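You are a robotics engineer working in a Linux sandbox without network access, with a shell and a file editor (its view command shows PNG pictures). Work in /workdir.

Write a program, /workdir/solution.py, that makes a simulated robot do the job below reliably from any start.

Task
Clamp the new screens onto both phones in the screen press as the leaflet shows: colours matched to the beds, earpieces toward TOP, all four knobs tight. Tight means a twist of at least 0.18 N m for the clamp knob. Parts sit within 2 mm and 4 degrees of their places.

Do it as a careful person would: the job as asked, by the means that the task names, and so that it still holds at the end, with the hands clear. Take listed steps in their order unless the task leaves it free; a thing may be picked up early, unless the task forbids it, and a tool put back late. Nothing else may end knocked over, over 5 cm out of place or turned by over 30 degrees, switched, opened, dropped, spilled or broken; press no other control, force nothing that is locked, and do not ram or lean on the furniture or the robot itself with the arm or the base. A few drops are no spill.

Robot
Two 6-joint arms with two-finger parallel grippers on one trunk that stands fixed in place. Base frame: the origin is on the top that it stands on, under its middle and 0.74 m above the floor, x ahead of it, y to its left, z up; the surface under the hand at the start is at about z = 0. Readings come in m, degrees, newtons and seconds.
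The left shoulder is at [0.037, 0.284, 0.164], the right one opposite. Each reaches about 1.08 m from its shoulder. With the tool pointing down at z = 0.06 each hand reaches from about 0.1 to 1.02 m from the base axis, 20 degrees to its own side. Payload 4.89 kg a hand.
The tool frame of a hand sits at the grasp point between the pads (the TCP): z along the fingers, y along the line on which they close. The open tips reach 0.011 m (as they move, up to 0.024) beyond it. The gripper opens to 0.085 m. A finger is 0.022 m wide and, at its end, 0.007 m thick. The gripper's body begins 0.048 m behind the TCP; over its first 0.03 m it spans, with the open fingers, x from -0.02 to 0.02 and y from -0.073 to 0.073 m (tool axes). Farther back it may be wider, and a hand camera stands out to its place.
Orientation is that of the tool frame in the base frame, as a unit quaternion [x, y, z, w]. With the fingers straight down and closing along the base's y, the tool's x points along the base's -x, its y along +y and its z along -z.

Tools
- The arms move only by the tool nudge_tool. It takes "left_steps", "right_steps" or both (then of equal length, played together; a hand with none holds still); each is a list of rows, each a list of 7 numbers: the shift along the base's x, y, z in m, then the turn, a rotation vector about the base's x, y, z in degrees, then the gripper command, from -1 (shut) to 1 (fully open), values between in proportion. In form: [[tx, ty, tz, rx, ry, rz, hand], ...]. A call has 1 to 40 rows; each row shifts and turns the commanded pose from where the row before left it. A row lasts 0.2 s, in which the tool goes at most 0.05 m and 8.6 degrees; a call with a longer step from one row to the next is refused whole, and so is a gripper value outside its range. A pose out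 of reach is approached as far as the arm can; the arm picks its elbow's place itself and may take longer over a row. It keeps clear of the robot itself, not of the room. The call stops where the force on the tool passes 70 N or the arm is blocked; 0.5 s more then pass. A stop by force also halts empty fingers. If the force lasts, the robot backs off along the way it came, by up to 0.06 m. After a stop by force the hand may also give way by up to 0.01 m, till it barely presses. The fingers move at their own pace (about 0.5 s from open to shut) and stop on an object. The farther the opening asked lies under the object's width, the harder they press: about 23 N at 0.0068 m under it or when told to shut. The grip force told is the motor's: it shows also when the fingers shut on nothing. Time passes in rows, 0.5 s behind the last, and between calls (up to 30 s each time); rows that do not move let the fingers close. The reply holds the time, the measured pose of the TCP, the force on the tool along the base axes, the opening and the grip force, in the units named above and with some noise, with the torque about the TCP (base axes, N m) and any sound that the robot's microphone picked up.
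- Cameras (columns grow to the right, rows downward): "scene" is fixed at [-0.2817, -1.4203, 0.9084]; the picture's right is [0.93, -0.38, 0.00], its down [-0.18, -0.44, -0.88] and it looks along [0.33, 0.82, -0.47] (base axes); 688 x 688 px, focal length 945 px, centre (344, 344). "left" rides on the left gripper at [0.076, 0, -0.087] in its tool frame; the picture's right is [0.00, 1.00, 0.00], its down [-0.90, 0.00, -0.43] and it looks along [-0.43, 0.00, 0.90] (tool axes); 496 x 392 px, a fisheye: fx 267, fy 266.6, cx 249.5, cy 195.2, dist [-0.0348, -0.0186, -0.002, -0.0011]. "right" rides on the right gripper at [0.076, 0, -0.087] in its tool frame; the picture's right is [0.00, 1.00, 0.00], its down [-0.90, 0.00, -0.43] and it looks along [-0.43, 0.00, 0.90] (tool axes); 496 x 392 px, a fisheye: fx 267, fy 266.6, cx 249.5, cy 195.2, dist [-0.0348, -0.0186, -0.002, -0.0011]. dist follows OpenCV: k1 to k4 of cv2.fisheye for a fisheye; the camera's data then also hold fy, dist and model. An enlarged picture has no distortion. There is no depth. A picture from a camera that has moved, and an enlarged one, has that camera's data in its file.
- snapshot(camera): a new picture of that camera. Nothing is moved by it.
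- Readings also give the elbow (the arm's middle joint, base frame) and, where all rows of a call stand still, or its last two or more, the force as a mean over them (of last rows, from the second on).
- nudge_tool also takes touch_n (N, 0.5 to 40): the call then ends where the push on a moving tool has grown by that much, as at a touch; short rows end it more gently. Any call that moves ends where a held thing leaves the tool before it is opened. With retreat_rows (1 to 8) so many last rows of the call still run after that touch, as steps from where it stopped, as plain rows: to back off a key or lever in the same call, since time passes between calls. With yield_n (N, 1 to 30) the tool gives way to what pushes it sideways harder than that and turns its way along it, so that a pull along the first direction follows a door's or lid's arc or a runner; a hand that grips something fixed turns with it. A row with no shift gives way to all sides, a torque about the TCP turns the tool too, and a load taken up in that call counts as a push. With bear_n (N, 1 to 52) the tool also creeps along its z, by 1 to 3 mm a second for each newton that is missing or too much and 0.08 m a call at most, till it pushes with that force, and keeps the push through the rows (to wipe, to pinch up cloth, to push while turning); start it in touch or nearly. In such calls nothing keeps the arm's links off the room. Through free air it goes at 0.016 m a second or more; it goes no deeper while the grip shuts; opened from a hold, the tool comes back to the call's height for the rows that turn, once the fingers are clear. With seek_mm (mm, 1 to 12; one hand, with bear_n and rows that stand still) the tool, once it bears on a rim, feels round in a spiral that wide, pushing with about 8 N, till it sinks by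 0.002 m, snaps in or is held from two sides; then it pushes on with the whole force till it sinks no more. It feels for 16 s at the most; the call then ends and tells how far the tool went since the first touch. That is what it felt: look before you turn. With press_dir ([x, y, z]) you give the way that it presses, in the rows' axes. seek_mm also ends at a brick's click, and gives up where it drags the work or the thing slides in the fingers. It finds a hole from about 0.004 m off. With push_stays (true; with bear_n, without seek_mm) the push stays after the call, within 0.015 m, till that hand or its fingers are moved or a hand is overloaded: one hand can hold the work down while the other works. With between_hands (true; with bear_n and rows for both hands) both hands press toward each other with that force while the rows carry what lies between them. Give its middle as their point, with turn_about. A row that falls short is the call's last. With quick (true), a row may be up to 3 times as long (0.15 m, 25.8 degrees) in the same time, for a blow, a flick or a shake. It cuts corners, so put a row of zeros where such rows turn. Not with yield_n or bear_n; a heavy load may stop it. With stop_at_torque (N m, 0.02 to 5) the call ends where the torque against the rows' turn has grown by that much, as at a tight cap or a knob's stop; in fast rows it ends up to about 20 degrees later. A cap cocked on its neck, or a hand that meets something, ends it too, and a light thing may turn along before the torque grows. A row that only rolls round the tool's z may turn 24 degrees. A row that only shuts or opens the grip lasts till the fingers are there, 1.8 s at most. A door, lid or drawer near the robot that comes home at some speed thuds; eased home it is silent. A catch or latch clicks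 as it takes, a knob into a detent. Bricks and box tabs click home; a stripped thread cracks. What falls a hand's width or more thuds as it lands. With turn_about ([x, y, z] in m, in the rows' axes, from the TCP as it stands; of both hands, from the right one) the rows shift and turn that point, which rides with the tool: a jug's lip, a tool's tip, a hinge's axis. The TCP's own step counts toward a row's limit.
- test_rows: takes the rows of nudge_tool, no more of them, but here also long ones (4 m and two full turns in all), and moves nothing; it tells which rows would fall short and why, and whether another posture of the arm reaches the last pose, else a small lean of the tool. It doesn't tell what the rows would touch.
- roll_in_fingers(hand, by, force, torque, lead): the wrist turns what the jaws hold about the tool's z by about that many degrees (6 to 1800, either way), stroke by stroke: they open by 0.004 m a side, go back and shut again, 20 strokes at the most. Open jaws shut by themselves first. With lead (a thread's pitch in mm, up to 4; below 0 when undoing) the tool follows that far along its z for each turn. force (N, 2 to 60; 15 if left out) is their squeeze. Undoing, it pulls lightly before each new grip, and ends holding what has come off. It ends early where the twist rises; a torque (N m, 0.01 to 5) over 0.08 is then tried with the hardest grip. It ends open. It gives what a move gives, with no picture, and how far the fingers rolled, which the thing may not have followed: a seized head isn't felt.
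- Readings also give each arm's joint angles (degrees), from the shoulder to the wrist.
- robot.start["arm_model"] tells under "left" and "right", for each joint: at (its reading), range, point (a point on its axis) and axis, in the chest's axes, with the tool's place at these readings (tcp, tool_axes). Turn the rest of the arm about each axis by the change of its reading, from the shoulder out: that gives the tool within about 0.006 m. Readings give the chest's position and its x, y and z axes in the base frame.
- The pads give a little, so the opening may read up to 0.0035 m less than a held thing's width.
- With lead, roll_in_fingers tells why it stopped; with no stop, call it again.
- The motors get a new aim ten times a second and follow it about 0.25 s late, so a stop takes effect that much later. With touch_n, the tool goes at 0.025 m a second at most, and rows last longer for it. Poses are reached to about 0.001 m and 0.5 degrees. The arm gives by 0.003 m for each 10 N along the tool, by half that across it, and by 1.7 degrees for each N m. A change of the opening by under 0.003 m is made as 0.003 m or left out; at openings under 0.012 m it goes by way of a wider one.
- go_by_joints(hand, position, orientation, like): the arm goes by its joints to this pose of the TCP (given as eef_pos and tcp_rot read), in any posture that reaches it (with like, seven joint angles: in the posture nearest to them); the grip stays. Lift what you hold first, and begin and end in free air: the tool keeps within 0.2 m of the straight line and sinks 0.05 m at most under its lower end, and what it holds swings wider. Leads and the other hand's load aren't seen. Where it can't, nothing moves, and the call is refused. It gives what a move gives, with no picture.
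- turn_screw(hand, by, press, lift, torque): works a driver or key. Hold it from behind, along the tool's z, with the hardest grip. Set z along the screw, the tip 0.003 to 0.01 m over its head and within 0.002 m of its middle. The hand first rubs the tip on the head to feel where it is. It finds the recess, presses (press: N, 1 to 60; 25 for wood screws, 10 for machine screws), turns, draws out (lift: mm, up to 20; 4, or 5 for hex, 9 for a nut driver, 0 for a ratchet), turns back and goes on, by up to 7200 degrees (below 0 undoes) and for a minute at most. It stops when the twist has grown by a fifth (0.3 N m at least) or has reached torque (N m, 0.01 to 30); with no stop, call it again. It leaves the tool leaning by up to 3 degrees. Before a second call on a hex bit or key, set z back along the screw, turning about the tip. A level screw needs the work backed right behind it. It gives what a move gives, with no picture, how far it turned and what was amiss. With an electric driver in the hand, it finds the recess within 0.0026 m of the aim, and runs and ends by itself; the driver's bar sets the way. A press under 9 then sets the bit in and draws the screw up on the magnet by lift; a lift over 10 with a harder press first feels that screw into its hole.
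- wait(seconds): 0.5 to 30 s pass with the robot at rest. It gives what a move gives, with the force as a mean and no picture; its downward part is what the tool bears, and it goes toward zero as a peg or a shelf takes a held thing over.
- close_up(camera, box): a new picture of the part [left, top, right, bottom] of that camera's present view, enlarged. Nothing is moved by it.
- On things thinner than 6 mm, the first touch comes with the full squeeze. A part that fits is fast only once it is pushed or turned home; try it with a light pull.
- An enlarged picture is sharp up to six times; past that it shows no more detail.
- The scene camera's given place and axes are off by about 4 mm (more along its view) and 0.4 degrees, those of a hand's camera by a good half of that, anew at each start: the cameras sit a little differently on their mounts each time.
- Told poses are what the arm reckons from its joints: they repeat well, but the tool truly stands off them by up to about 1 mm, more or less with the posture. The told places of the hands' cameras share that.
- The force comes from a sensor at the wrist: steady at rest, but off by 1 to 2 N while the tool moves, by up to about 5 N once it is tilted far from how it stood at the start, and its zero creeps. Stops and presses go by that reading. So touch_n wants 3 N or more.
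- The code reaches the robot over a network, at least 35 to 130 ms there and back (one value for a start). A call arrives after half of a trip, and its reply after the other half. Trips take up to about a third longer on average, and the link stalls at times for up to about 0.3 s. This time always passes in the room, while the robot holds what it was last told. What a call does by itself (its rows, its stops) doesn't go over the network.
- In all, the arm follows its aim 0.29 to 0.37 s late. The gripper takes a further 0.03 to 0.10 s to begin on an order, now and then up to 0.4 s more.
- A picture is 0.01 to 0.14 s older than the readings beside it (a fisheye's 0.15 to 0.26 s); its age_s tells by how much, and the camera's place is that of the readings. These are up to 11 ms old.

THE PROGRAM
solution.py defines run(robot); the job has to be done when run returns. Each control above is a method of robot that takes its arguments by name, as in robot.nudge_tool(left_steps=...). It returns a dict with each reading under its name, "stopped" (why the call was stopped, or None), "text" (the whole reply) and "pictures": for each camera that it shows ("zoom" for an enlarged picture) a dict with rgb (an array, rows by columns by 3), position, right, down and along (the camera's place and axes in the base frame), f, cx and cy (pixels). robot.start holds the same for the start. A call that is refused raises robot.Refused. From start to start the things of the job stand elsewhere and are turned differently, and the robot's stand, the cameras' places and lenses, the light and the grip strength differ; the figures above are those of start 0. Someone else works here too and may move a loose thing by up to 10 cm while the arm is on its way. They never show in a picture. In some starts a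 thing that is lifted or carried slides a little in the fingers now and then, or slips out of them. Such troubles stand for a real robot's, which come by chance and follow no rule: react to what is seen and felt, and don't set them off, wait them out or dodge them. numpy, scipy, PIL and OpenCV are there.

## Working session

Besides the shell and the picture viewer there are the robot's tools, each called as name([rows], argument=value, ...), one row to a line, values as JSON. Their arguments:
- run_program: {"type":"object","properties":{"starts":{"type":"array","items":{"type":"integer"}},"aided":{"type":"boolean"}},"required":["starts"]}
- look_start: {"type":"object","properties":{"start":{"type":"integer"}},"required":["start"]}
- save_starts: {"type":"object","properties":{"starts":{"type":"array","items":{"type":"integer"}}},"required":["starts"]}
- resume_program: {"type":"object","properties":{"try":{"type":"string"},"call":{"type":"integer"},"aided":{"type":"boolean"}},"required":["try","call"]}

Start 0 reads:
clock: 0.0
left_eef_pos: [0.5222, 0.2049, 0.3257]
left_tcp_rot: [0.0, 1.0, 0.0, 0.0]
left_ft_force: [0.0, 0.0, 0.0]
left_ft_torque: [0.0, 0.0, 0.0]
left_grip_width: 0.0851
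left_grip_force: 0.0
left_joint angles: [9.7, 0.0, 0.0, 93.1, 93.1, 90.0, 9.7]
left_elbow: [0.0589, 0.413, 0.589]
right_eef_pos: [0.6146, -0.2171, 0.3354]
right_tcp_rot: [0.0, 1.0, 0.0, -0.001]
right_ft_force: [0.0, 0.0, 0.0]
right_ft_torque: [0.0, 0.0, 0.0]
right_grip_width: 0.0851
right_grip_force: 0.0
right_joint angles: [7.0, 11.3, 0.0, 79.1, 90.4, 90.0, 7.0]
right_elbow: [0.1421, -0.403, 0.5811]
chest position: [0.0, 0.0, 0.1639]
chest axes: [[1.0, -0.0002, 0.0], [0.0002, 1.0, 0.0], [0.0, 0.0, 1.0]]
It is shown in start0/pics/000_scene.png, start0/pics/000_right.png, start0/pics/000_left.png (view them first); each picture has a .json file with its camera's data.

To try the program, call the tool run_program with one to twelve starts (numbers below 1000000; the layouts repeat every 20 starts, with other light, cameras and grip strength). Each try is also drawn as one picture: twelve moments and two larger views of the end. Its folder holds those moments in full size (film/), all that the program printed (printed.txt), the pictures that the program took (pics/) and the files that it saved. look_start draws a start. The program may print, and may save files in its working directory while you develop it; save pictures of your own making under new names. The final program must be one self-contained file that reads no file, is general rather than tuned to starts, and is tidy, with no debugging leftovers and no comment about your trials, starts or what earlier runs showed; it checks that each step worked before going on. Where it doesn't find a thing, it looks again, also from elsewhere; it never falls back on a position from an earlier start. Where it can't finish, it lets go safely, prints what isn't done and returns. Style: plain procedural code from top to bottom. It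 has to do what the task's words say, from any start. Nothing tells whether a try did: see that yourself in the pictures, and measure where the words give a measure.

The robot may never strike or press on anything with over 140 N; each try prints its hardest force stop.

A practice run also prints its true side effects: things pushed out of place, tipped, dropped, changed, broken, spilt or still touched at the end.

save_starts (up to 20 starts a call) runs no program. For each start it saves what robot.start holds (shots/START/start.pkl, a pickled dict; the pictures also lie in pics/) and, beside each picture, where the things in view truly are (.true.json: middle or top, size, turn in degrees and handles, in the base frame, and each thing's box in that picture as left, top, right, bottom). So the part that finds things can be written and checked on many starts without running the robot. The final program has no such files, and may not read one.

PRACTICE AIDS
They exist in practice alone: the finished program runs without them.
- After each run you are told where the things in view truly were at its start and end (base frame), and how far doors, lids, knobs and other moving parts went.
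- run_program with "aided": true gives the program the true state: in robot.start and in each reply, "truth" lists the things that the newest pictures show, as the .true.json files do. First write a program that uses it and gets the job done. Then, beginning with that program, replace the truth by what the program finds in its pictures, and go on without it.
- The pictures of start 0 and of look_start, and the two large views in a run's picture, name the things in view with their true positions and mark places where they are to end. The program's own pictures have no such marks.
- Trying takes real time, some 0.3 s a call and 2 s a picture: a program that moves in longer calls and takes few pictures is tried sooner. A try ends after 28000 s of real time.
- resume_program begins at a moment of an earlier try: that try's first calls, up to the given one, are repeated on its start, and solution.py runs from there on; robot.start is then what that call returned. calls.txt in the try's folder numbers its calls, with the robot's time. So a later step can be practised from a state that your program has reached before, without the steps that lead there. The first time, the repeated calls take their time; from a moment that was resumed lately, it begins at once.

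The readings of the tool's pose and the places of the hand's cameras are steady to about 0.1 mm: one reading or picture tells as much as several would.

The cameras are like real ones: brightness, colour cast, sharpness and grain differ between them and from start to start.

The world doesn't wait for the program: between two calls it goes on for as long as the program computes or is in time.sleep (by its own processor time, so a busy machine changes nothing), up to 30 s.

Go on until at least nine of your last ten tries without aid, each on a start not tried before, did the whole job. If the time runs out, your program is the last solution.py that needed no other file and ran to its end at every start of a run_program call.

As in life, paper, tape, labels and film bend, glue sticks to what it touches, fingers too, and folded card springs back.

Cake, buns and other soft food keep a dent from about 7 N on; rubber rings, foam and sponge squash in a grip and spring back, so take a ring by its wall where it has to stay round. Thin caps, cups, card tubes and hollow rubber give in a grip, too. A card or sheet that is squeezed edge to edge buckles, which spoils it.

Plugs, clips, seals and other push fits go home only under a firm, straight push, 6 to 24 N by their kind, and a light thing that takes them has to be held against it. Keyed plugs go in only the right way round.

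```bash
cd /workdir; ls -laR . | head -50; cat start0/pics/*.json; nproc; python3 -c "import cv2, numpy, scipy; print(cv2.__version__, numpy.__version__, scipy.__version__)"
```

```text
.:
total 16
drwxr-xr-x  4 agent agent 4096 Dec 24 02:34 .
drwxr-xr-x 22 root  root  4096 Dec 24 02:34 ..
drwxr-xr-x  2 agent agent 4096 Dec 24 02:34 pics
drwxr-xr-x  3 agent agent 4096 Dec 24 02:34 start0

./pics:
total 8
drwxr-xr-x 2 agent agent 4096 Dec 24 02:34 .
drwxr-xr-x 4 agent agent 4096 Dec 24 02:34 ..

./start0:
total 12
drwxr-xr-x 3 agent agent 4096 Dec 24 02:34 .
drwxr-xr-x 4 agent agent 4096 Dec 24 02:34 ..
drwxr-xr-x 2 agent agent 4096 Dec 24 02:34 pics

./start0/pics:
total 1372
drwxr-xr-x 2 agent agent   4096 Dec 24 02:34 .
drwxr-xr-x 3 agent agent   4096 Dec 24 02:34 ..
-rw-r--r-- 1 agent agent    275 Jan  1  1970 000_left.json
-rw-r--r-- 1 agent agent 299894 Jan  1  1970 000_left.png
-rw-r--r-- 1 agent agent    270 Jan  1  1970 000_right.json
-rw-r--r-- 1 agent agent 294634 Jan  1  1970 000_right.png
-rw-r--r-- 1 agent agent    197 Jan  1  1970 000_scene.json
-rw-r--r-- 1 agent agent 785185 Jan  1  1970 000_scene.png
{"position": [0.4461, 0.2058, 0.4128], "right": [-0.0002, 1.0, -0.0009], "down": [0.9036, 0.0005, 0.4285], "along": [0.4285, -0.0006, -0.9036], "f": 267.0, "cx": 249.5, "cy": 195.2, "fy": 266.6, "dist": [-0.0348, -0.0186, -0.002, -0.0011], "model": "fisheye", "age_s": 0.179}{"position": [0.54, -0.216, 0.4225], "right": [-0.0004, 1.0, -0.0002], "down": [0.9042, 0.0003, 0.4272], "along": [0.4272, -0.0, -0.9042], "f": 267.0, "cx": 249.5, "cy": 195.2, "fy": 266.6, "dist": [-0.0348, -0.0186, -0.002, -0.0011], "model": "fisheye", "age_s": 0.241}{"position": [-0.2817, -1.4203, 0.9084], "right": [0.9254, -0.3789, 0.0], "down": [-0.1789, -0.437, -0.8815], "along": [0.334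, 0.8157, -0.4722], "f": 945.1, "cx": 344.0, "cy": 344.0, "age_s": 0.02}2
4.12.0 2.3.5 1.16.1
```

View /workdir/start0/pics/000_scene.png

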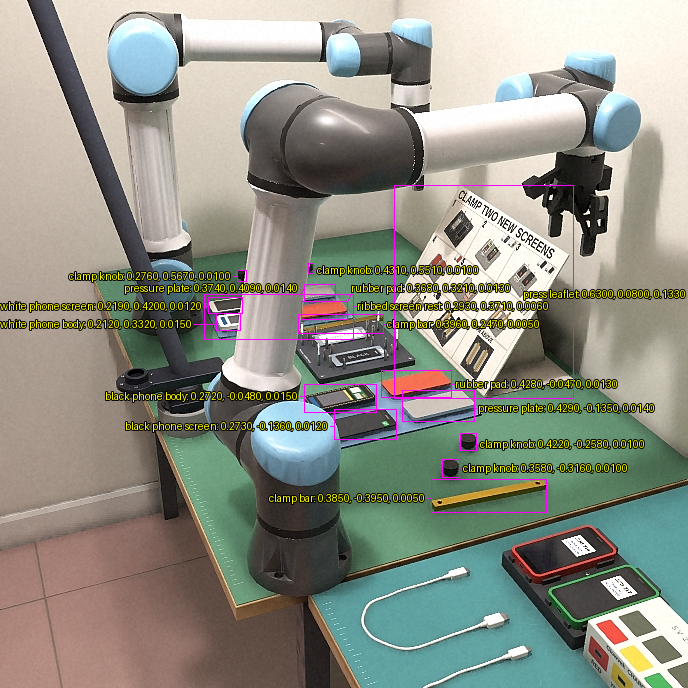

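View /workdir/start0/pics/000_right.png

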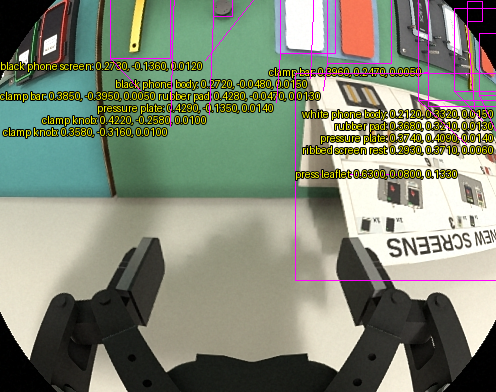

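View /workdir/start0/pics/000_left.png

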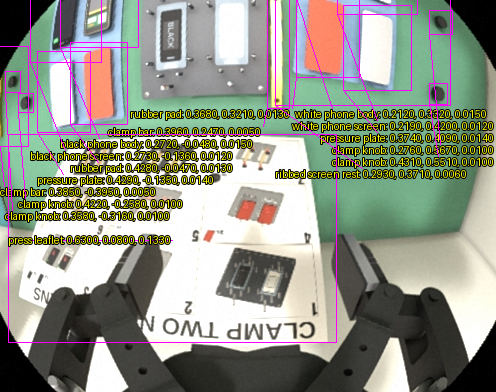

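save_starts(starts=[0,1,2,3,4,5,6,7,8,9,10,11,12,13,14,15,16,17,18,19])

```text
shots/0: start.pkl, pics/000_scene.true.json, pics/000_right.true.json, pics/000_left.true.json
shots/1: start.pkl, pics/000_scene.true.json, pics/000_right.true.json, pics/000_left.true.json
shots/2: start.pkl, pics/000_scene.true.json, pics/000_right.true.json, pics/000_left.true.json
shots/3: start.pkl, pics/000_scene.true.json, pics/000_right.true.json, pics/000_left.true.json
shots/4: start.pkl, pics/000_scene.true.json, pics/000_right.true.json, pics/000_left.true.json
shots/5: start.pkl, pics/000_scene.true.json, pics/000_right.true.json, pics/000_left.true.json
shots/6: start.pkl, pics/000_scene.true.json, pics/000_right.true.json, pics/000_left.true.json
shots/7: start.pkl, pics/000_scene.true.json, pics/000_right.true.json, pics/000_left.true.json
shots/8: start.pkl, pics/000_scene.true.json, pics/000_right.true.json, pics/000_left.true.json
shots/9: start.pkl, pics/000_scene.true.json, pics/000_right.true.json, pics/000_left.true.json
shots/10: start.pkl, pics/000_scene.true.json, pics/000_right.true.json, pics/000_left.true.json
shots/11: start.pkl, pics/000_scene.true.json, pics/000_right.true.json, pics/000_left.true.json
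shots/12: start.pkl, pics/000_scene.true.json, pics/000_right.true.json, pics/000_left.true.json
shots/13: start.pkl, pics/000_scene.true.json, pics/000_right.true.json, pics/000_left.true.json
shots/14: start.pkl, pics/000_scene.true.json, pics/000_right.true.json, pics/000_left.true.json
shots/15: start.pkl, pics/000_scene.true.json, pics/000_right.true.json, pics/000_left.true.json
shots/16: start.pkl, pics/000_scene.true.json, pics/000_right.true.json, pics/000_left.true.json
shots/17: start.pkl, pics/000_scene.true.json, pics/000_right.true.json, pics/000_left.true.json
shots/18: start.pkl, pics/000_scene.true.json, pics/000_right.true.json, pics/000_left.true.json
shots/19: start.pkl, pics/000_scene.true.json, pics/000_right.true.json, pics/000_left.true.json
```

```bash
cd /workdir; ls shots/0 shots/0/pics; python3 -c "
import json,pickle
for c in ['scene','left','right']:
    d=json.load(open('shots/0/pics/000_%s.true.json'%c))
    print(c, type(d))
    for t in (d if isinstance(d,list) else d.items()): print('  ',t)
s=pickle.load(open('shots/0/start.pkl','rb'))
for k,v in s.items():
    if k!='pictures': print(k, repr(v))
print({k:list(v) for k,v in s['pictures'].items()})
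"
```

```text
shots/0:
pics
start.pkl

shots/0/pics:
000_left.json
000_left.png
000_left.true.json
000_right.json
000_right.png
000_right.true.json
000_scene.json
000_scene.png
000_scene.true.json
scene <class 'dict'>
   ('time_s', 0.0)
   ('things', [{'name': 'white phone body', 'centre': [0.212, 0.332, 0.015], 'size': [0.057, 0.124, 0.008], 'yaw': -94.0, 'tilt': 0, 'foot_top_z': [0.011, 0.019], 'box': [216, 313, 240, 330]}, {'name': 'white phone screen', 'centre': [0.219, 0.42, 0.012], 'size': [0.057, 0.124, 0.003], 'yaw': -94.0, 'tilt': 0, 'foot_top_z': [0.011, 0.014], 'box': [208, 297, 242, 313]}, {'name': 'rubber pad', 'centre': [0.368, 0.321, 0.013], 'size': [0.057, 0.124, 0.004], 'yaw': -94.0, 'tilt': 0, 'foot_top_z': [0.011, 0.015], 'box': [301, 301, 347, 319]}, {'name': 'pressure plate', 'centre': [0.374, 0.409, 0.014], 'size': [0.057, 0.124, 0.006], 'yaw': -94.0, 'tilt': 0, 'foot_top_z': [0.011, 0.017], 'box': [304, 284, 335, 301]}, {'name': 'clamp bar', 'centre': [0.396, 0.247, 0.005], 'size': [0.016, 0.19, 0.01], 'yaw': 91.0, 'tilt': 0, 'foot_top_z': [0.0, 0.01], 'box': [298, 314, 383, 333]}, {'name': 'black phone body', 'centre': [0.272, -0.048, 0.015], 'size': [0.057, 0.124, 0.008], 'yaw': -89.0, 'tilt': 0, 'foot_top_z': [0.011, 0.019], 'box': [304, 384, 376, 412]}, {'name': 'black phone screen', 'centre': [0.273, -0.136, 0.012], 'size': [0.057, 0.124, 0.003], 'yaw': -89.0, 'tilt': 0, 'foot_top_z': [0.011, 0.014], 'box': [334, 409, 396, 439]}, {'name': 'rubber pad', 'centre': [0.428, -0.047, 0.013], 'size': [0.057, 0.124, 0.004], 'yaw': -89.0, 'tilt': 0, 'foot_top_z': [0.011, 0.015], 'box': [381, 370, 451, 397]}, {'name': 'pressure plate', 'centre': [0.429, -0.135, 0.014], 'size': [0.057, 0.124, 0.006], 'yaw': -89.0, 'tilt': 0, 'foot_top_z': [0.011, 0.017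], 'box': [402, 390, 474, 421]}, {'name': 'clamp bar', 'centre': [0.385, -0.395, 0.005], 'size': [0.016, 0.19, 0.01], 'yaw': -95.0, 'tilt': 0, 'foot_top_z': [0.0, 0.01], 'box': [431, 479, 546, 512]}, {'name': 'clamp knob', 'centre': [0.276, 0.567, 0.01], 'size': [0.028, 0.028, 0.02], 'yaw': 129.0, 'tilt': 0, 'foot_top_z': [0.0, 0.021], 'box': [237, 270, 246, 281]}, {'name': 'clamp knob', 'centre': [0.431, 0.551, 0.01], 'size': [0.028, 0.028, 0.02], 'yaw': 156.0, 'tilt': 0, 'foot_top_z': [0.0, 0.021], 'box': [308, 263, 313, 273]}, {'name': 'clamp knob', 'centre': [0.422, -0.258, 0.01], 'size': [0.028, 0.028, 0.02], 'yaw': -114.0, 'tilt': 0, 'foot_top_z': [0.0, 0.021], 'box': [460, 433, 476, 450]}, {'name': 'clamp knob', 'centre': [0.358, -0.316, 0.01], 'size': [0.028, 0.028, 0.02], 'yaw': -109.0, 'tilt': 0, 'foot_top_z': [0.0, 0.021], 'box': [442, 459, 459, 477]}, {'name': 'press leaflet', 'centre': [0.63, 0.08, 0.133], 'size': [0.42, 0.193, 0.265], 'yaw': -91.0, 'tilt': 0, 'foot_top_z': [0.0, 0.265], 'box': [394, 185, 573, 398]}, {'name': 'ribbed screen rest', 'centre': [0.293, 0.371, 0.006], 'size': [0.176, 0.296, 0.011], 'yaw': -94.0, 'tilt': 0, 'foot_top_z': [0.0, 0.011], 'box': [204, 294, 353, 339]}])
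left <class 'dict'>
   ('time_s', 0.0)
   ('things', [{'name': 'white phone body', 'centre': [0.212, 0.332, 0.015], 'size': [0.057, 0.124, 0.008], 'yaw': -94.0, 'tilt': 0, 'foot_top_z': [0.011, 0.019], 'box': [295, -70, 369, -5]}, {'name': 'white phone screen', 'centre': [0.219, 0.42, 0.012], 'size': [0.057, 0.124, 0.003], 'yaw': -94.0, 'tilt': 0, 'foot_top_z': [0.011, 0.014], 'box': [337, -60, 417, 14]}, {'name': 'rubber pad', 'centre': [0.368, 0.321, 0.013], 'size': [0.057, 0.124, 0.004], 'yaw': -94.0, 'tilt': 0, 'foot_top_z': [0.011, 0.015], 'box': [296, -5, 359, 77]}, {'name': 'pressure plate', 'centre': [0.374, 0.409, 0.014], 'size': [0.057, 0.124, 0.006], 'yaw': -94.0, 'tilt': 0, 'foot_top_z': [0.011, 0.017], 'box': [343, 5, 411, 90]}, {'name': 'clamp bar', 'centre': [0.396, 0.247, 0.005], 'size': [0.016, 0.19, 0.01], 'yaw': 91.0, 'tilt': 0, 'foot_top_z': [0.0, 0.01], 'box': [267, -7, 289, 108]}, {'name': 'black phone body', 'centre': [0.272, -0.048, 0.015], 'size': [0.057, 0.124, 0.008], 'yaw': -89.0, 'tilt': 0, 'foot_top_z': [0.011, 0.019], 'box': [60, -36, 138, 47]}, {'name': 'black phone screen', 'centre': [0.273, -0.136, 0.012], 'size': [0.057, 0.124, 0.003], 'yaw': -89.0, 'tilt': 0, 'foot_top_z': [0.011, 0.014], 'box': [30, -21, 101, 62]}, {'name': 'rubber pad', 'centre': [0.428, -0.047, 0.013], 'size': [0.057, 0.124, 0.004], 'yaw': -89.0, 'tilt': 0, 'foot_top_z': [0.011, 0.015], 'box': [70, 42, 127, 124]}, {'name': 'pressure plate', 'centre': [0.429, -0.135, 0.014], 'size': [0.057, 0.124, 0.006], 'yaw': -89.0, 'tilt': 0, 'foot_top_z': [0.011, 0.017], 'box': [37, 51, 90, 132]}, {'name': 'clamp bar', 'centre': [0.385, -0.395, 0.005], 'size': [0.016, 0.19, 0.01], 'yaw': -95.0, 'tilt': 0, 'foot_top_z': [0.0, 0.01], 'box': [-20, 46, 28, 146]}, {'name': 'clamp knob',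 'centre': [0.276, 0.567, 0.01], 'size': [0.028, 0.028, 0.02], 'yaw': 129.0, 'tilt': 0, 'foot_top_z': [0.0, 0.021], 'box': [429, 10, 452, 34]}, {'name': 'clamp knob', 'centre': [0.431, 0.551, 0.01], 'size': [0.028, 0.028, 0.02], 'yaw': 156.0, 'tilt': 0, 'foot_top_z': [0.0, 0.021], 'box': [429, 83, 447, 104]}, {'name': 'clamp knob', 'centre': [0.422, -0.258, 0.01], 'size': [0.028, 0.028, 0.02], 'yaw': -114.0, 'tilt': 0, 'foot_top_z': [0.0, 0.021], 'box': [18, 93, 33, 112]}, {'name': 'clamp knob', 'centre': [0.358, -0.316, 0.01], 'size': [0.028, 0.028, 0.02], 'yaw': -109.0, 'tilt': 0, 'foot_top_z': [0.0, 0.021], 'box': [5, 71, 20, 92]}, {'name': 'press leaflet', 'centre': [0.63, 0.08, 0.133], 'size': [0.42, 0.193, 0.265], 'yaw': -91.0, 'tilt': 0, 'foot_top_z': [0.0, 0.265], 'box': [8, 134, 336, 342]}, {'name': 'ribbed screen rest', 'centre': [0.293, 0.371, 0.006], 'size': [0.176, 0.296, 0.011], 'yaw': -94.0, 'tilt': 0, 'foot_top_z': [0.0, 0.011], 'box': [275, -71, 450, 105]}])
right <class 'dict'>
   ('time_s', 0.0)
   ('things', [{'name': 'white phone body', 'centre': [0.212, 0.332, 0.015], 'size': [0.057, 0.124, 0.008], 'yaw': -94.0, 'tilt': 0, 'foot_top_z': [0.011, 0.019], 'box': [467, 1, 482, 21]}, {'name': 'white phone screen', 'centre': [0.219, 0.42, 0.012], 'size': [0.057, 0.124, 0.003], 'yaw': -94.0, 'tilt': 0, 'foot_top_z': [0.011, 0.014]}, {'name': 'rubber pad', 'centre': [0.368, 0.321, 0.013], 'size': [0.057, 0.124, 0.004], 'yaw': -94.0, 'tilt': 0, 'foot_top_z': [0.011, 0.015], 'box': [454, 8, 511, 91]}, {'name': 'pressure plate', 'centre': [0.374, 0.409, 0.014], 'size': [0.057, 0.124, 0.006], 'yaw': -94.0, 'tilt': 0, 'foot_top_z': [0.011, 0.017], 'box': [479, 33, 513, 95]}, {'name': 'clamp bar', 'centre': [0.396, 0.247, 0.005], 'size': [0.016, 0.19, 0.01], 'yaw':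 91.0, 'tilt': 0, 'foot_top_z': [0.0, 0.01], 'box': [428, -8, 501, 106]}, {'name': 'black phone body', 'centre': [0.272, -0.048, 0.015], 'size': [0.057, 0.124, 0.008], 'yaw': -89.0, 'tilt': 0, 'foot_top_z': [0.011, 0.019], 'box': [314, -76, 392, -12]}, {'name': 'black phone screen', 'centre': [0.273, -0.136, 0.012], 'size': [0.057, 0.124, 0.003], 'yaw': -89.0, 'tilt': 0, 'foot_top_z': [0.011, 0.014], 'box': [275, -79, 333, -28]}, {'name': 'rubber pad', 'centre': [0.428, -0.047, 0.013], 'size': [0.057, 0.124, 0.004], 'yaw': -89.0, 'tilt': 0, 'foot_top_z': [0.011, 0.015], 'box': [327, -16, 391, 63]}, {'name': 'pressure plate', 'centre': [0.429, -0.135, 0.014], 'size': [0.057, 0.124, 0.006], 'yaw': -89.0, 'tilt': 0, 'foot_top_z': [0.011, 0.017], 'box': [280, -22, 335, 53]}, {'name': 'clamp bar', 'centre': [0.385, -0.395, 0.005], 'size': [0.016, 0.19, 0.01], 'yaw': -95.0, 'tilt': 0, 'foot_top_z': [0.0, 0.01], 'box': [110, -46, 170, 58]}, {'name': 'clamp knob', 'centre': [0.276, 0.567, 0.01], 'size': [0.028, 0.028, 0.02], 'yaw': 129.0, 'tilt': 0, 'foot_top_z': [0.0, 0.021]}, {'name': 'clamp knob', 'centre': [0.431, 0.551, 0.01], 'size': [0.028, 0.028, 0.02], 'yaw': 156.0, 'tilt': 0, 'foot_top_z': [0.0, 0.021]}, {'name': 'clamp knob', 'centre': [0.422, -0.258, 0.01], 'size': [0.028, 0.028, 0.02], 'yaw': -114.0, 'tilt': 0, 'foot_top_z': [0.0, 0.021], 'box': [213, -1, 232, 16]}, {'name': 'clamp knob', 'centre': [0.358, -0.316, 0.01], 'size': [0.028, 0.028, 0.02], 'yaw': -109.0, 'tilt': 0, 'foot_top_z': [0.0, 0.021], 'box': [174, -31, 198, -12]}, {'name': 'press leaflet', 'centre': [0.63, 0.08, 0.133], 'size': [0.42, 0.193, 0.265], 'yaw': -91.0, 'tilt': 0, 'foot_top_z': [0.0, 0.265], 'box': [295, 73, 525, 280]}, {'name': 'ribbed screen rest', 'centre': [0.293, 0.371, 0.006], 'size':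 [0.176, 0.296, 0.011], 'yaw': -94.0, 'tilt': 0, 'foot_top_z': [0.0, 0.011], 'box': [418, -37, 515, 100]}])
stopped None
text 'clock: 0.0\nleft_eef_pos: [0.5222, 0.2049, 0.3257]\nleft_tcp_rot: [0.0, 1.0, 0.0, 0.0]\nleft_ft_force: [0.0, 0.0, 0.0]\nleft_ft_torque: [0.0, 0.0, 0.0]\nleft_grip_width: 0.0851\nleft_grip_force: 0.0\nleft_joint angles: [9.7, 0.0, 0.0, 93.1, 93.1, 90.0, 9.7]\nleft_elbow: [0.0589, 0.413, 0.589]\nright_eef_pos: [0.6146, -0.2171, 0.3354]\nright_tcp_rot: [0.0, 1.0, 0.0, -0.001]\nright_ft_force: [0.0, 0.0, 0.0]\nright_ft_torque: [0.0, 0.0, 0.0]\nright_grip_width: 0.0851\nright_grip_force: 0.0\nright_joint angles: [7.0, 11.3, 0.0, 79.1, 90.4, 90.0, 7.0]\nright_elbow: [0.1421, -0.403, 0.5811]\nchest position: [0.0, 0.0, 0.1639]\nchest axes: [[1.0, -0.0002, 0.0], [0.0002, 1.0, 0.0], [0.0, 0.0, 1.0]]'
clock 0.0
left_eef_pos [0.5222, 0.2049, 0.3257]
left_tcp_rot [0.0, 1.0, 0.0, 0.0]
left_ft_force [0.0, 0.0, 0.0]
left_ft_torque [0.0, 0.0, 0.0]
left_grip_width 0.0851
left_grip_force 0.0
left_joint angles [9.7, 0.0, 0.0, 93.1, 93.1, 90.0, 9.7]
left_elbow [0.0589, 0.413, 0.589]
right_eef_pos [0.6146, -0.2171, 0.3354]
right_tcp_rot [0.0, 1.0, 0.0, -0.001]
right_ft_force [0.0, 0.0, 0.0]
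right_ft_torque [0.0, 0.0, 0.0]
right_grip_width 0.0851
right_grip_force 0.0
right_joint angles [7.0, 11.3, 0.0, 79.1, 90.4, 90.0, 7.0]
right_elbow [0.1421, -0.403, 0.5811]
chest position [0.0, 0.0, 0.1639]
chest axes [[1.0, -0.0002, 0.0], [0.0002, 1.0, 0.0], [0.0, 0.0, 1.0]]
arm_model {'left': {'at': [9.66, 0.02, 0.0, 93.09, 93.13, 89.96, 9.68], 'range': [[-170.0, 170.0], [-95.0, 112.0], [0.0, 0.0], [2.0, 164.0], [-66.0, 273.0], [-170.0, 170.0], [-175.0, 175.0]], 'point': [[0.06, 0.42, 0.0], [0.0368, 0.284, 0.0], [0.0368, 0.284, 0.0], [0.059, 0.4131, 0.425], [0.4449, 0.3474, 0.4038], [0.4235, 0.2222, 0.4038], [0.5221, 0.2053, 0.3038]], 'axis': [[0.0, 0.0, -1.0], [0.1678, 0.9858, 0.0], [0.0, 0.0, 0.0], [0.1678, 0.9858, 0.0], [-0.1678, -0.9858, 0.0], [0.9858, -0.1678, 0.0004], [-0.0002, 0.0008, 1.0]], 'slides': [False, False, False, False, False, False, False], 'tcp': [0.5222, 0.2052, 0.1618], 'tool_axes': [[-1.0, -0.0003, -0.0002], [-0.0003, 1.0, -0.0008], [0.0002, -0.0008, -1.0]]}, 'right': {'at': [6.99, 11.34, 0.0, 79.11, 90.38, 90.01, 6.96], 'range': [[-170.0, 170.0], [-95.0, 112.0], [0.0, 0.0], [2.0, 164.0], [-66.0, 273.0], [-170.0, 170.0], [-175.0, 175.0]], 'point': [[0.06, -0.42, 0.0], [0.0432, -0.283, 0.0], [0.0432, -0.283, 0.0], [0.1421, -0.4029, 0.4167], [0.5312, -0.3552, 0.4136], [0.5157, -0.2291, 0.4136], [0.6148, -0.217, 0.3135]], 'axis': [[0.0, 0.0, 1.0], [-0.1216, 0.9926, 0.0], [0.0, 0.0, 0.0], [-0.1216, 0.9926, 0.0], [0.1216, -0.9926, 0.0], [-0.9926, -0.1216, 0.0013], [-0.0013, -0.0004, -1.0]], 'slides': [False, False, False, False, False, False, False], 'tcp': [0.6147, -0.2171, 0.1715], 'tool_axes': [[-1.0, -0.0004, 0.0013], [-0.0004, 1.0, -0.0004], [-0.0013, -0.0004, -1.0]]}}
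{'scene': ['position', 'right', 'down', 'along', 'f', 'cx', 'cy', 'age_s', 'rgb'], 'right': ['position', 'right', 'down', 'along', 'f', 'cx', 'cy', 'fy', 'dist', 'model', 'age_s', 'rgb'], 'left': ['position', 'right', 'down', 'along', 'f', 'cx', 'cy', 'fy', 'dist', 'model', 'age_s', 'rgb']}
```

```bash
cd /workdir; python3 -c "
import cv2,numpy as np
ims=[cv2.imread('shots/%d/pics/000_scene.png'%i) for i in range(20)]
for k in range(0,20,4):
    a=np.vstack([np.hstack(ims[k:k+2]),np.hstack(ims[k+2:k+4])])
    cv2.imwrite('pics/m%d.png'%(k//4),a)
"
```

```text
(no output)
```

View /workdir/pics/m0.png

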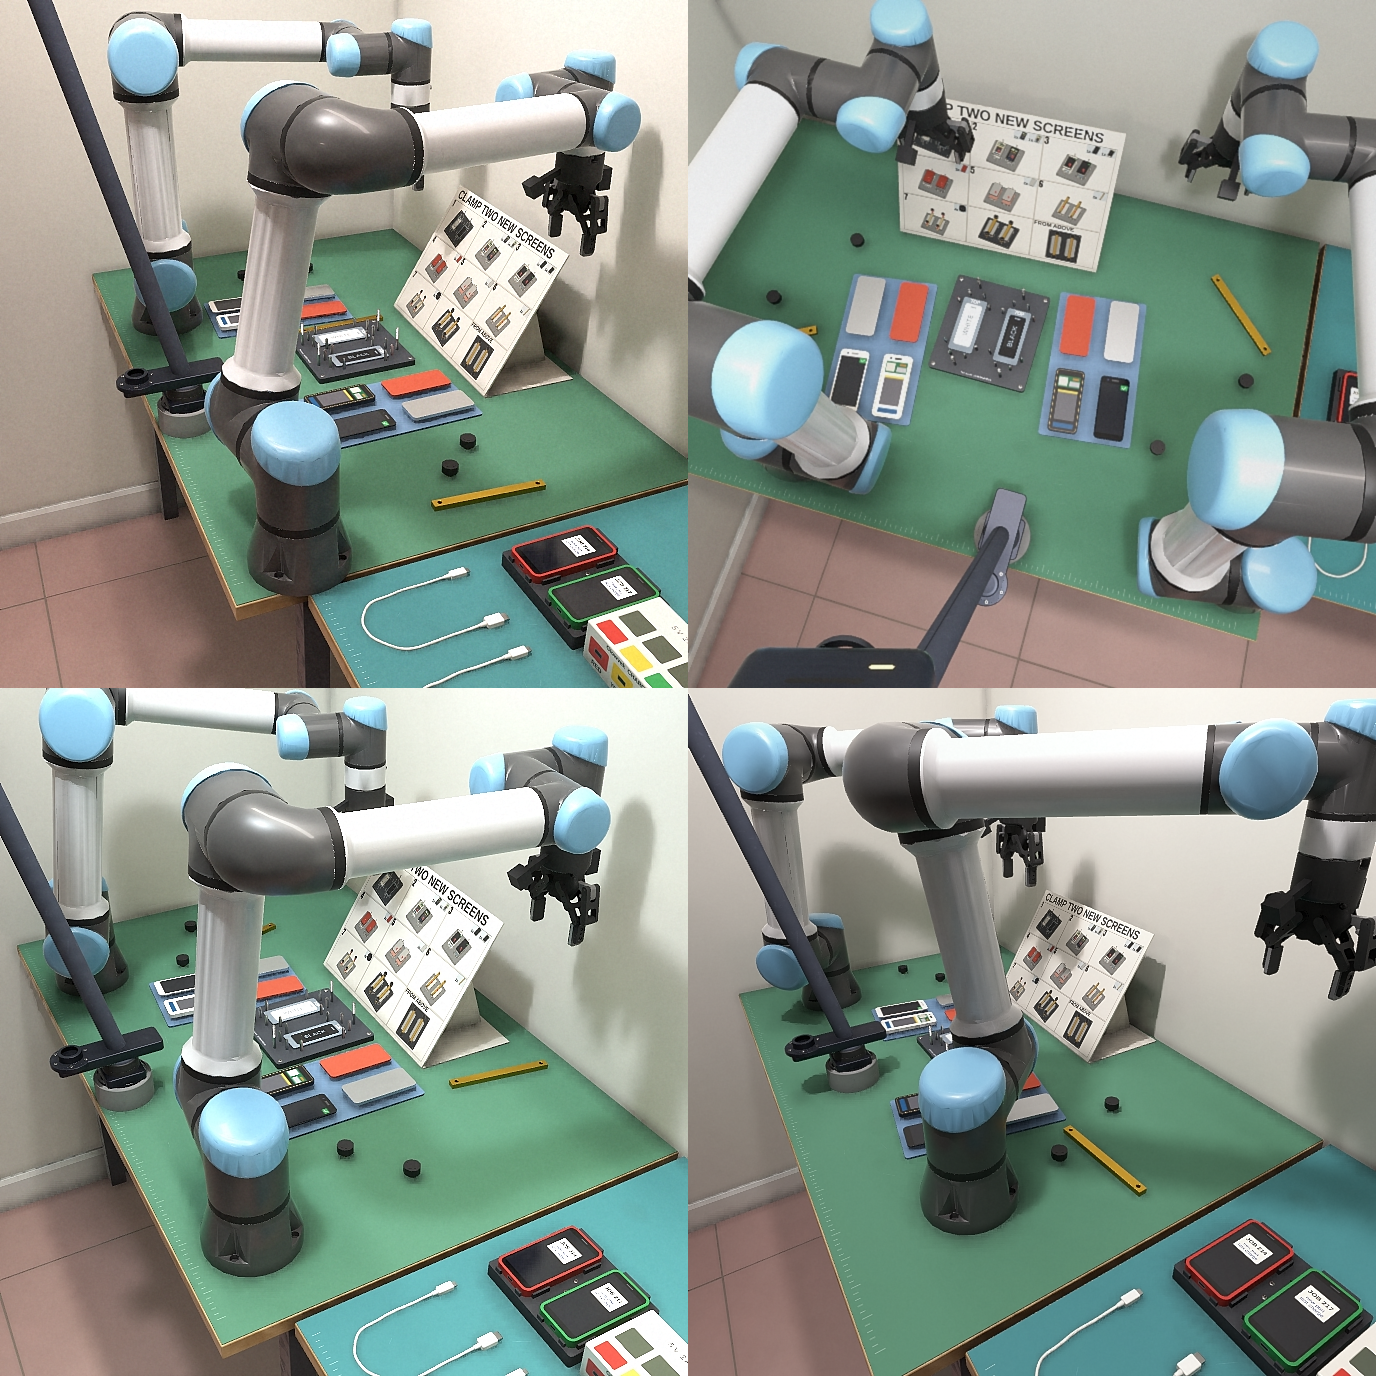

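```bash
cd /workdir; python3 -c "
import json,pickle
for i in range(20):
    T={}
    for c in ['scene','left','right']:
        for t in json.load(open('shots/%d/pics/000_%s.true.json'%(i,c)))['things']:
            T[(t['name'],tuple(t['centre']))]=t
    s=pickle.load(open('shots/%d/start.pkl'%i,'rb'))
    print(i,s['left_eef_pos'],s['right_eef_pos'],s['chest position'],s['pictures']['scene']['position'])
    ab={'white phone body':'wB','white phone screen':'wS','black phone body':'bB','black phone screen':'bS','rubber pad':'pad','pressure plate':'pl','clamp bar':'bar','clamp knob':'k','press leaflet':'leaf','ribbed screen rest':'rest'}
    print('   ',' '.join('%s(%d,%d,%d%s)'%(ab.get(t['name'],t['name']),t['centre'][0]*1000,t['centre'][1]*1000,t['yaw'],'' if not t['tilt'] else ' T') for t in T.values()))
    if i in (1,2,3,7): print({t['name']:t['size'] for t in T.values()})
"
```

```text
0 [0.5222, 0.2049, 0.3257] [0.6146, -0.2171, 0.3354] [0.0, 0.0, 0.1639] [-0.2817 -1.4203  0.9084]
    wB(212,332,-94) wS(219,420,-94) pad(368,321,-94) pl(374,409,-94) bar(396,247,91) bB(272,-48,-89) bS(273,-136,-89) pad(428,-47,-89) pl(429,-135,-89) bar(385,-395,-95) k(276,567,129) k(431,551,156) k(422,-258,-114) k(358,-316,-109) leaf(630,80,-91) rest(293,371,-94)
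1 [0.566, 0.2752, 0.2907] [0.6108, -0.1968, 0.3278] [-0.0, 0.0001, 0.164] [-0.0107 -0.0667  1.232 ]
    wB(209,283,-83) wS(198,370,-83) pad(364,303,-83) pl(352,391,-83) bar(236,556,-152) bB(271,-47,-84) bS(281,-135,-84) pad(426,-30,-84) pl(436,-117,-84) bar(539,-340,-46) k(320,578,-170) k(486,459,-92) k(230,-235,-95) k(402,-372,55) leaf(639,177,-88) rest(281,337,-83)
{'white phone body': [0.057, 0.124, 0.008], 'white phone screen': [0.057, 0.124, 0.003], 'rubber pad': [0.057, 0.124, 0.004], 'pressure plate': [0.057, 0.124, 0.006], 'clamp bar': [0.016, 0.19, 0.01], 'black phone body': [0.057, 0.124, 0.008], 'black phone screen': [0.057, 0.124, 0.003], 'clamp knob': [0.028, 0.028, 0.02], 'press leaflet': [0.42, 0.193, 0.265], 'ribbed screen rest': [0.176, 0.296, 0.011]}
2 [0.5474, 0.1225, 0.2809] [0.6197, -0.3535, 0.3421] [0.0001, 0.0002, 0.1639] [-0.2814 -1.3448  1.0245]
    wB(211,199,-96) wS(220,287,-96) pad(366,184,-96) pl(375,271,-96) bar(400,415,-72) bB(240,-117,-91) bS(239,-205,-91) pad(396,-120,-91) pl(395,-208,-91) bar(609,-269,81) k(317,520,-155) k(247,380,-165) k(266,-323,111) k(335,-415,-174) leaf(600,20,-92) rest(293,235,-96)
{'white phone body': [0.057, 0.124, 0.008], 'white phone screen': [0.057, 0.124, 0.003], 'rubber pad': [0.057, 0.124, 0.004], 'pressure plate': [0.057, 0.124, 0.006], 'clamp bar': [0.016, 0.19, 0.01], 'black phone body': [0.057, 0.124, 0.008], 'black phone screen': [0.057, 0.124, 0.003], 'clamp knob': [0.028, 0.028, 0.02], 'press leaflet': [0.42, 0.193, 0.265], 'ribbed screen rest': [0.176, 0.296, 0.011]}
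3 [0.3878, -0.0192, 0.3709] [0.4406, -0.6347, 0.3577] [-0.0, -0.0001, 0.164] [-0.1876 -1.0047  0.6309]
    wB(177,155,-98) wS(190,242,-98) pad(332,133,-98) pl(344,220,-98) bar(484,367,-18) bB(96,-172,-100) bS(80,-258,-100) pad(250,-200,-100) pl(234,-287,-100) bar(283,-462,3) k(354,379,54) k(285,494,-151) k(224,-421,-172) k(386,-359,-64) leaf(545,1,-91) red phone(296,-730,-90)
{'white phone body': [0.057, 0.124, 0.008], 'white phone screen': [0.057, 0.124, 0.003], 'rubber pad': [0.057, 0.124, 0.004], 'pressure plate': [0.057, 0.124, 0.006], 'clamp bar': [0.016, 0.19, 0.01], 'black phone body': [0.057, 0.124, 0.008], 'black phone screen': [0.057, 0.124, 0.003], 'clamp knob': [0.028, 0.028, 0.02], 'press leaflet': [0.42, 0.193, 0.265], 'red phone': [0.068, 0.136, 0.014]}
4 [0.541, 0.1503, 0.334] [0.6239, -0.2724, 0.3075] [-0.0, 0.0003, 0.1638] [-0.0116  0.0434  1.1578]
    wB(231,241,-84) wS(221,329,-84) pad(386,259,-84) pl(376,346,-84) bar(487,472,-178) bB(202,-87,-85) bS(209,-174,-85) pad(357,-74,-85) pl(364,-162,-85) bar(211,-311,-101) k(335,517,-148) k(232,439,-17) k(502,-266,157) k(528,-357,125) leaf(591,110,-88) rest(303,294,-84)
5 [0.5515, 0.2438, 0.2976] [0.4999, -0.2544, 0.3581] [0.0, 0.0002, 0.1639] [ 0.0182 -0.835   0.7395]
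    wB(235,238,-78) wS(217,324,-78) pad(388,269,-78) pl(370,356,-78) bar(389,448,-85) bB(237,-74,-88) bS(240,-162,-88) pad(393,-69,-88) pl(396,-157,-88) bar(467,-401,159) k(233,474,-107) k(464,592,91) k(296,-276,41) k(355,-402,144) leaf(592,96,-89) rest(303,297,-78)
6 [0.5023, 0.2492, 0.2847] [0.539, -0.155, 0.3387] [0.0, 0.0001, 0.1641] [0.0563 0.0512 1.1545]
    wB(274,284,-82) wS(262,371,-82) pad(429,306,-82) pl(416,393,-82) bar(185,517,-88) bB(240,-42,-94) bS(233,-129,-94) pad(395,-53,-94) pl(389,-141,-94) bar(381,-249,-90) k(351,610,-153) k(464,513,125) k(337,-357,-26) k(175,-259,-74) leaf(651,212,-90) rest(345,338,-82)
7 [0.5362, 0.1651, 0.2931] [0.5861, -0.4728, 0.3058] [-0.0001, 0.0001, 0.1638] [-0.0218 -0.1346  1.217 ]
    wB(165,223,-93) wS(170,311,-93) pad(320,215,-93) pl(325,302,-93) bar(462,421,-91) bB(276,-117,-92) bS(274,-205,-92) pad(432,-121,-92) pl(430,-209,-92) bar(483,-367,-124) k(398,544,-2) k(232,397,-151) k(346,-368,-128) leaf(636,57,-89) red phone(396,-680,-90) rest(245,263,-93)
{'white phone body': [0.057, 0.124, 0.008], 'white phone screen': [0.057, 0.124, 0.003], 'rubber pad': [0.057, 0.124, 0.004], 'pressure plate': [0.057, 0.124, 0.006], 'clamp bar': [0.016, 0.19, 0.01], 'black phone body': [0.057, 0.124, 0.008], 'black phone screen': [0.057, 0.124, 0.003], 'clamp knob': [0.028, 0.028, 0.02], 'press leaflet': [0.42, 0.193, 0.265], 'red phone': [0.068, 0.136, 0.014], 'ribbed screen rest': [0.176, 0.296, 0.011]}
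8 [0.4378, 0.6486, 0.3712] [0.5825, -0.2609, 0.2617] [0.0, 0.0001, 0.164] [ 0.0686 -0.0544  1.1501]
    wB(230,300,-96) wS(239,387,-96) pad(385,284,-96) pl(394,372,-96) bar(475,496,-101) bB(300,-46,-90) bS(300,-134,-90) pad(456,-46,-90) pl(456,-134,-90) bar(333,-307,87) k(280,609,104) k(259,525,85) k(367,-229,172) k(609,-241,-24) rest(378,-90,-90) red phone(396,-580,-90)
9 [0.5598, 0.0335, 0.3455] [0.4314, -0.4711, 0.3275] [0.0, 0.0002, 0.164] [-0.4207 -0.9293  0.8789]
    wB(157,120,-75) wS(135,205,-75) pad(308,160,-75) pl(286,245,-75) bar(287,371,84) bB(191,-157,-91) bS(189,-245,-91) pad(347,-159,-91) pl(345,-247,-91) bar(236,-376,-89) k(273,454,132) k(460,277,-80) k(396,-338,87) k(514,-306,-134) leaf(567,0,-91) red phone(346,-730,-90)
10 [0.4986, 0.2576, 0.3394] [0.5238, -0.2003, 0.3037] [0.0, -0.0002, 0.164] [ 0.0534 -0.8005  0.6963]
    wB(266,304,-91) wS(267,392,-91) pad(422,302,-91) pl(423,390,-91) bar(157,544,119) bB(212,-35,-106) bS(188,-120,-106) pad(362,-78,-106) pl(338,-162,-106) bar(518,-290,-166) k(283,534,-88) k(495,539,61) k(323,-367,168) k(367,-298,-134) leaf(620,168,-88) rest(345,347,-91)
11 [0.5501, 0.3145, 0.2764] [0.5361, -0.1642, 0.3365] [-0.0, -0.0, 0.1639] [ 0.0052 -0.0966  1.2271]
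    wB(228,303,-84) wS(219,390,-84) pad(384,318,-84) pl(375,406,-84) bar(285,588,-151) bB(233,-77,-77) bS(252,-163,-77) pad(385,-44,-77) pl(404,-129,-77) bar(510,-354,-117) k(495,513,62) k(379,546,-142) k(440,-256,74) k(381,-348,12) leaf(637,237,-88) rest(301,354,-84)
12 [0.4689, 0.0712, 0.3162] [0.5188, -0.4963, 0.297] [0.0001, 0.0, 0.1639] [-0.118  -0.081   1.2328]
    wB(133,197,-82) wS(121,284,-82) pad(288,219,-82) pl(275,306,-82) bar(256,526,-152) bB(127,-142,-84) bS(136,-230,-84) pad(282,-126,-84) pl(291,-214,-84) bar(219,-469,99) k(473,409,153) k(145,516,10) k(407,-248,-57) k(-1,-251,-157) leaf(491,27,-92) red phone(246,-680,-90)
13 [0.4991, 0.2568, 0.3383] [0.5423, -0.1437, 0.3484] [-0.0001, 0.0, 0.164] [ 0.0351 -0.0745  1.1841]
    wB(292,321,-92) wS(295,409,-92) pad(447,315,-92) pl(451,403,-92) bar(585,514,-155) bB(161,-30,-90) bS(161,-118,-90) pad(317,-31,-90) pl(317,-119,-90) bar(532,-244,68) k(175,469,158) k(319,560,2) k(368,-249,-16) k(275,-237,171) leaf(638,139,-89) rest(371,362,-92)
14 [0.5843, 0.2662, 0.3461] [0.559, -0.2058, 0.3215] [0.0001, 0.0, 0.1641] [-0.0957  0.0083  0.8442]
    wB(233,292,-92) wS(236,380,-92) pad(389,286,-92) pl(392,374,-92) bar(482,479,-91) bB(266,-54,-88) bS(269,-142,-88) pad(422,-48,-88) pl(425,-136,-88) bar(312,-326,38) k(444,597,-177) k(346,562,-32) k(410,-363,-6) k(487,38,-157) leaf(629,196,-90) rest(346,-95,-88)
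15 [0.5209, 0.3463, 0.3416] [0.5402, -0.1516, 0.2734] [-0.0001, 0.0, 0.1641] [0.0657 0.0988 1.1806]
    wB(235,304,-83) wS(225,392,-83) pad(390,322,-83) pl(380,409,-83) bar(473,631,109) bB(246,-37,-92) bS(242,-125,-92) pad(401,-44,-92) pl(398,-132,-92) bar(314,-280,-93) k(370,515,-67) k(629,459,-156) k(656,-232,-172) k(456,-285,31) leaf(627,172,-90) rest(322,-85,-92)
16 [0.5471, 0.2643, 0.2768] [0.5241, -0.1993, 0.2774] [0.0001, -0.0, 0.1639] [-0.1238 -0.189   1.5047]
    wB(265,327,-103) wS(286,412,-103) pad(417,291,-103) pl(437,376,-103) bar(411,510,-88) bB(219,-32,-89) bS(222,-120,-89) pad(375,-28,-89) pl(378,-116,-89) bar(417,-246,121) k(509,643,158) k(309,637,134) k(194,-338,-133) k(443,-383,69) leaf(639,60,-92) rest(351,351,-103)
17 [0.4314, 0.6625, 0.3785] [0.5601, -0.2015, 0.3637] [-0.0, -0.0002, 0.1641] [0.0676 0.0124 1.177 ]
    wB(217,303,-84) wS(207,391,-84) pad(372,320,-84) pl(362,408,-84) bar(365,517,-91) bB(263,-68,-75) bS(285,-153,-75) pad(414,-29,-75) pl(436,-114,-75) bar(281,-318,-130) k(264,624,106) k(497,491,93) k(623,-164,-95) k(497,-295,-167) rest(350,-91,-75) leaf(649,122,-91)
18 [0.501, 0.2529, 0.2815] [0.6318, -0.303, 0.333] [0.0, 0.0002, 0.1639] [-0.1686 -0.0408  1.4752]
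    wB(216,274,-95) wS(223,361,-95) pad(371,261,-95) pl(379,349,-95) bar(341,608,-119) bB(207,-76,-86) bS(213,-164,-86) pad(363,-66,-86) pl(368,-154,-86) bar(411,-249,-88) k(519,393,-105) k(356,509,64) k(235,-304,-61) k(449,-349,169) leaf(587,119,-93) rest(297,311,-95)
19 [0.3866, -0.0364, 0.3403] [0.4935, -0.4948, 0.3034] [-0.0001, -0.0001, 0.164] [-0.0236 -0.2779  1.1965]
    wB(281,122,-95) wS(289,210,-95) pad(436,109,-95) pl(444,197,-95) bar(445,377,169) bB(226,-283,-77) bS(246,-369,-77) pad(378,-248,-77) pl(398,-334,-77) bar(471,-538,-174) k(343,449,-61) k(136,309,-124) k(551,-446,-98) k(307,-528,-29) leaf(636,-85,-90) rest(362,159,-95)
```

```bash
cd /workdir; cat > solution.py <<'EOF'
import numpy as np, cv2
from scipy.spatial.transform import Rotation as Rot
def run(robot):
    r=robot.close_up(camera="scene", box=[200,70,450,280]); print(r["text"]); print({k:v for k,v in r["pictures"]["zoom"].items() if k!='rgb'}, r["pictures"]["zoom"]["rgb"].shape)
    robot.close_up(camera="scene", box=[200,110,320,200])
    robot.close_up(camera="scene", box=[320,110,440,200])
    robot.close_up(camera="scene", box=[200,170,320,270])
    robot.close_up(camera="scene", box=[310,180,430,280])
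    robot.close_up(camera="scene", box=[235,268,370,400])
    robot.close_up(camera="scene", box=[320,290,490,460])
    robot.close_up(camera="scene", box=[110,270,270,430])
    r=robot.nudge_tool(left_steps=[[-0.03,-0.02,0,0,0,0,1]]*6)
    print(r["text"]); print(r.keys(), r["pictures"].keys())
    r=robot.snapshot(camera="left")
    print(r["text"]); print(r.keys(), r["pictures"].keys())
    r=robot.close_up(camera="left", box=[150,30,350,200]); print(r["text"]); print({k:v for k,v in r["pictures"]["zoom"].items() if k!='rgb'}, r["pictures"]["zoom"]["rgb"].shape)
EOF
```

```text
(no output)
```

run_program(starts=[1], aided=true)

```text
start 1: the program ran to its end; ended at 3 s after 11 calls; force stops 0; side effects: none; picture: runs/002_start1/film.png
truly, at the start (base frame, m): white phone body middle [0.209, 0.283, 0.015], turned -83.0 degrees; white phone screen middle [0.198, 0.37, 0.012], turned -83.0 degrees; rubber pad middle [0.364, 0.303, 0.013], turned -83.0 degrees; pressure plate middle [0.352, 0.391, 0.014], turned -83.0 degrees; clamp bar middle [0.236, 0.556, 0.005], turned -152.0 degrees; black phone body middle [0.271, -0.047, 0.015], turned -84.0 degrees; black phone screen middle [0.281, -0.135, 0.012], turned -84.0 degrees; rubber pad middle [0.426, -0.03, 0.013], turned -84.0 degrees; pressure plate middle [0.436, -0.117, 0.014], turned -84.0 degrees; clamp bar middle [0.539, -0.34, 0.005], turned -46.0 degrees; clamp knob middle [0.32, 0.578, 0.01], turned -170.0 degrees; clamp knob middle [0.486, 0.459, 0.01], turned -92.0 degrees; clamp knob middle [0.23, -0.235, 0.01], turned -95.0 degrees; clamp knob middle [0.402, -0.372, 0.01], turned 55.0 degrees; press leaflet middle [0.639, 0.177, 0.133], turned -88.0 degrees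; ribbed screen rest middle [0.281, 0.337, 0.006], turned -83.0 degrees
truly, at the end (base frame, m): white phone body middle [0.209, 0.283, 0.015], turned -83.0 degrees; white phone screen middle [0.198, 0.37, 0.012], turned -83.0 degrees; rubber pad middle [0.364, 0.303, 0.013], turned -83.0 degrees; pressure plate middle [0.352, 0.391, 0.014], turned -83.0 degrees; clamp bar middle [0.236, 0.556, 0.005], turned -152.0 degrees; black phone body middle [0.271, -0.047, 0.015], turned -84.0 degrees; black phone screen middle [0.281, -0.135, 0.012], turned -84.0 degrees; rubber pad middle [0.426, -0.03, 0.013], turned -84.0 degrees; pressure plate middle [0.436, -0.117, 0.014], turned -84.0 degrees; clamp bar middle [0.539, -0.34, 0.005], turned -46.0 degrees; clamp knob middle [0.32, 0.578, 0.01], turned -170.0 degrees; clamp knob middle [0.486, 0.459, 0.01], turned -92.0 degrees; clamp knob middle [0.23, -0.235, 0.01], turned -95.0 degrees; clamp knob middle [0.402, -0.372, 0.01], turned 55.0 degrees; press leaflet middle [0.639, 0.177, 0.133], turned -88.0 degrees; ribbed screen rest middle [0.281, 0.337, 0.006], turned -83.0 degrees
2.75 times; it has an f, cx and cy of its own
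{'position': array([-0.0107, -0.0667,  1.232 ]), 'right': array([ 0.2683, -0.9633,  0.    ]), 'down': array([-0.9167, -0.2553, -0.3075]), 'along': array([ 0.2962,  0.0825, -0.9515]), 'f': 1787.0, 'cx': 396.3, 'cy': 809.1, 'age_s': 0.116} (688, 688, 3)
clock: 3.0
left_eef_pos: [0.3858, 0.1554, 0.2906]
left_tcp_rot: [0.0, 1.0, 0.001, 0.001]
left_ft_force: [0.2, -0.2, -0.3]
left_ft_torque: [0.04, 0.02, 0.01]
left_grip_width: 0.0852
left_grip_force: 0.0
left_joint angles: [20.6, -12.4, 0.0, 109.3, 96.9, 90.1, 20.6]
left_elbow: [-0.0278, 0.4459, 0.5791]
right_eef_pos: [0.6108, -0.1968, 0.3277]
right_tcp_rot: [0.0, 1.0, 0.0, 0.0]
right_ft_force: [0.0, 0.0, 0.0]
right_ft_torque: [0.0, -0.01, 0.0]
right_grip_width: 0.0852
right_grip_force: 0.1
right_joint angles: [9.0, 11.8, 0.0, 79.7, 91.5, 90.0, 9.1]
right_elbow: [0.1451, -0.399, 0.5802]
left joints allow a turn about the tool's z of: [190.0, -150.0]
chest position: [-0.0, 0.0001, 0.164]
chest axes: [[1.0, 0.0001, 0.0], [-0.0001, 1.0, 0.0], [0.0, 0.0, 1.0]]
dict_keys(['stopped', 'text', 'clock', 'left_eef_pos', 'left_tcp_rot', 'left_ft_force', 'left_ft_torque', 'left_grip_width', 'left_grip_force', 'left_joint angles', 'left_elbow', 'right_eef_pos', 'right_tcp_rot', 'right_ft_force', 'right_ft_torque', 'right_grip_width', 'right_grip_force', 'right_joint angles', 'right_elbow', "left joints allow a turn about the tool's z of", 'chest position', 'chest axes', 'truth', 'pictures']) dict_keys([])
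taken
dict_keys(['stopped', 'text', 'taken', 'truth', 'pictures']) dict_keys(['left'])
1.96 times; it has an f, cx and cy of its own
{'position': array([0.3113, 0.1551, 0.3775]), 'right': array([-5.e-04,  1.e+00, -1.e-04]), 'down': array([9.024e-01, 5.000e-04, 4.310e-01]), 'along': array([ 4.310e-01,  1.000e-04, -9.024e-01]), 'f': 522.1, 'cx': 246.3, 'cy': 448.2, 'age_s': 0.16} (496, 496, 3)
```

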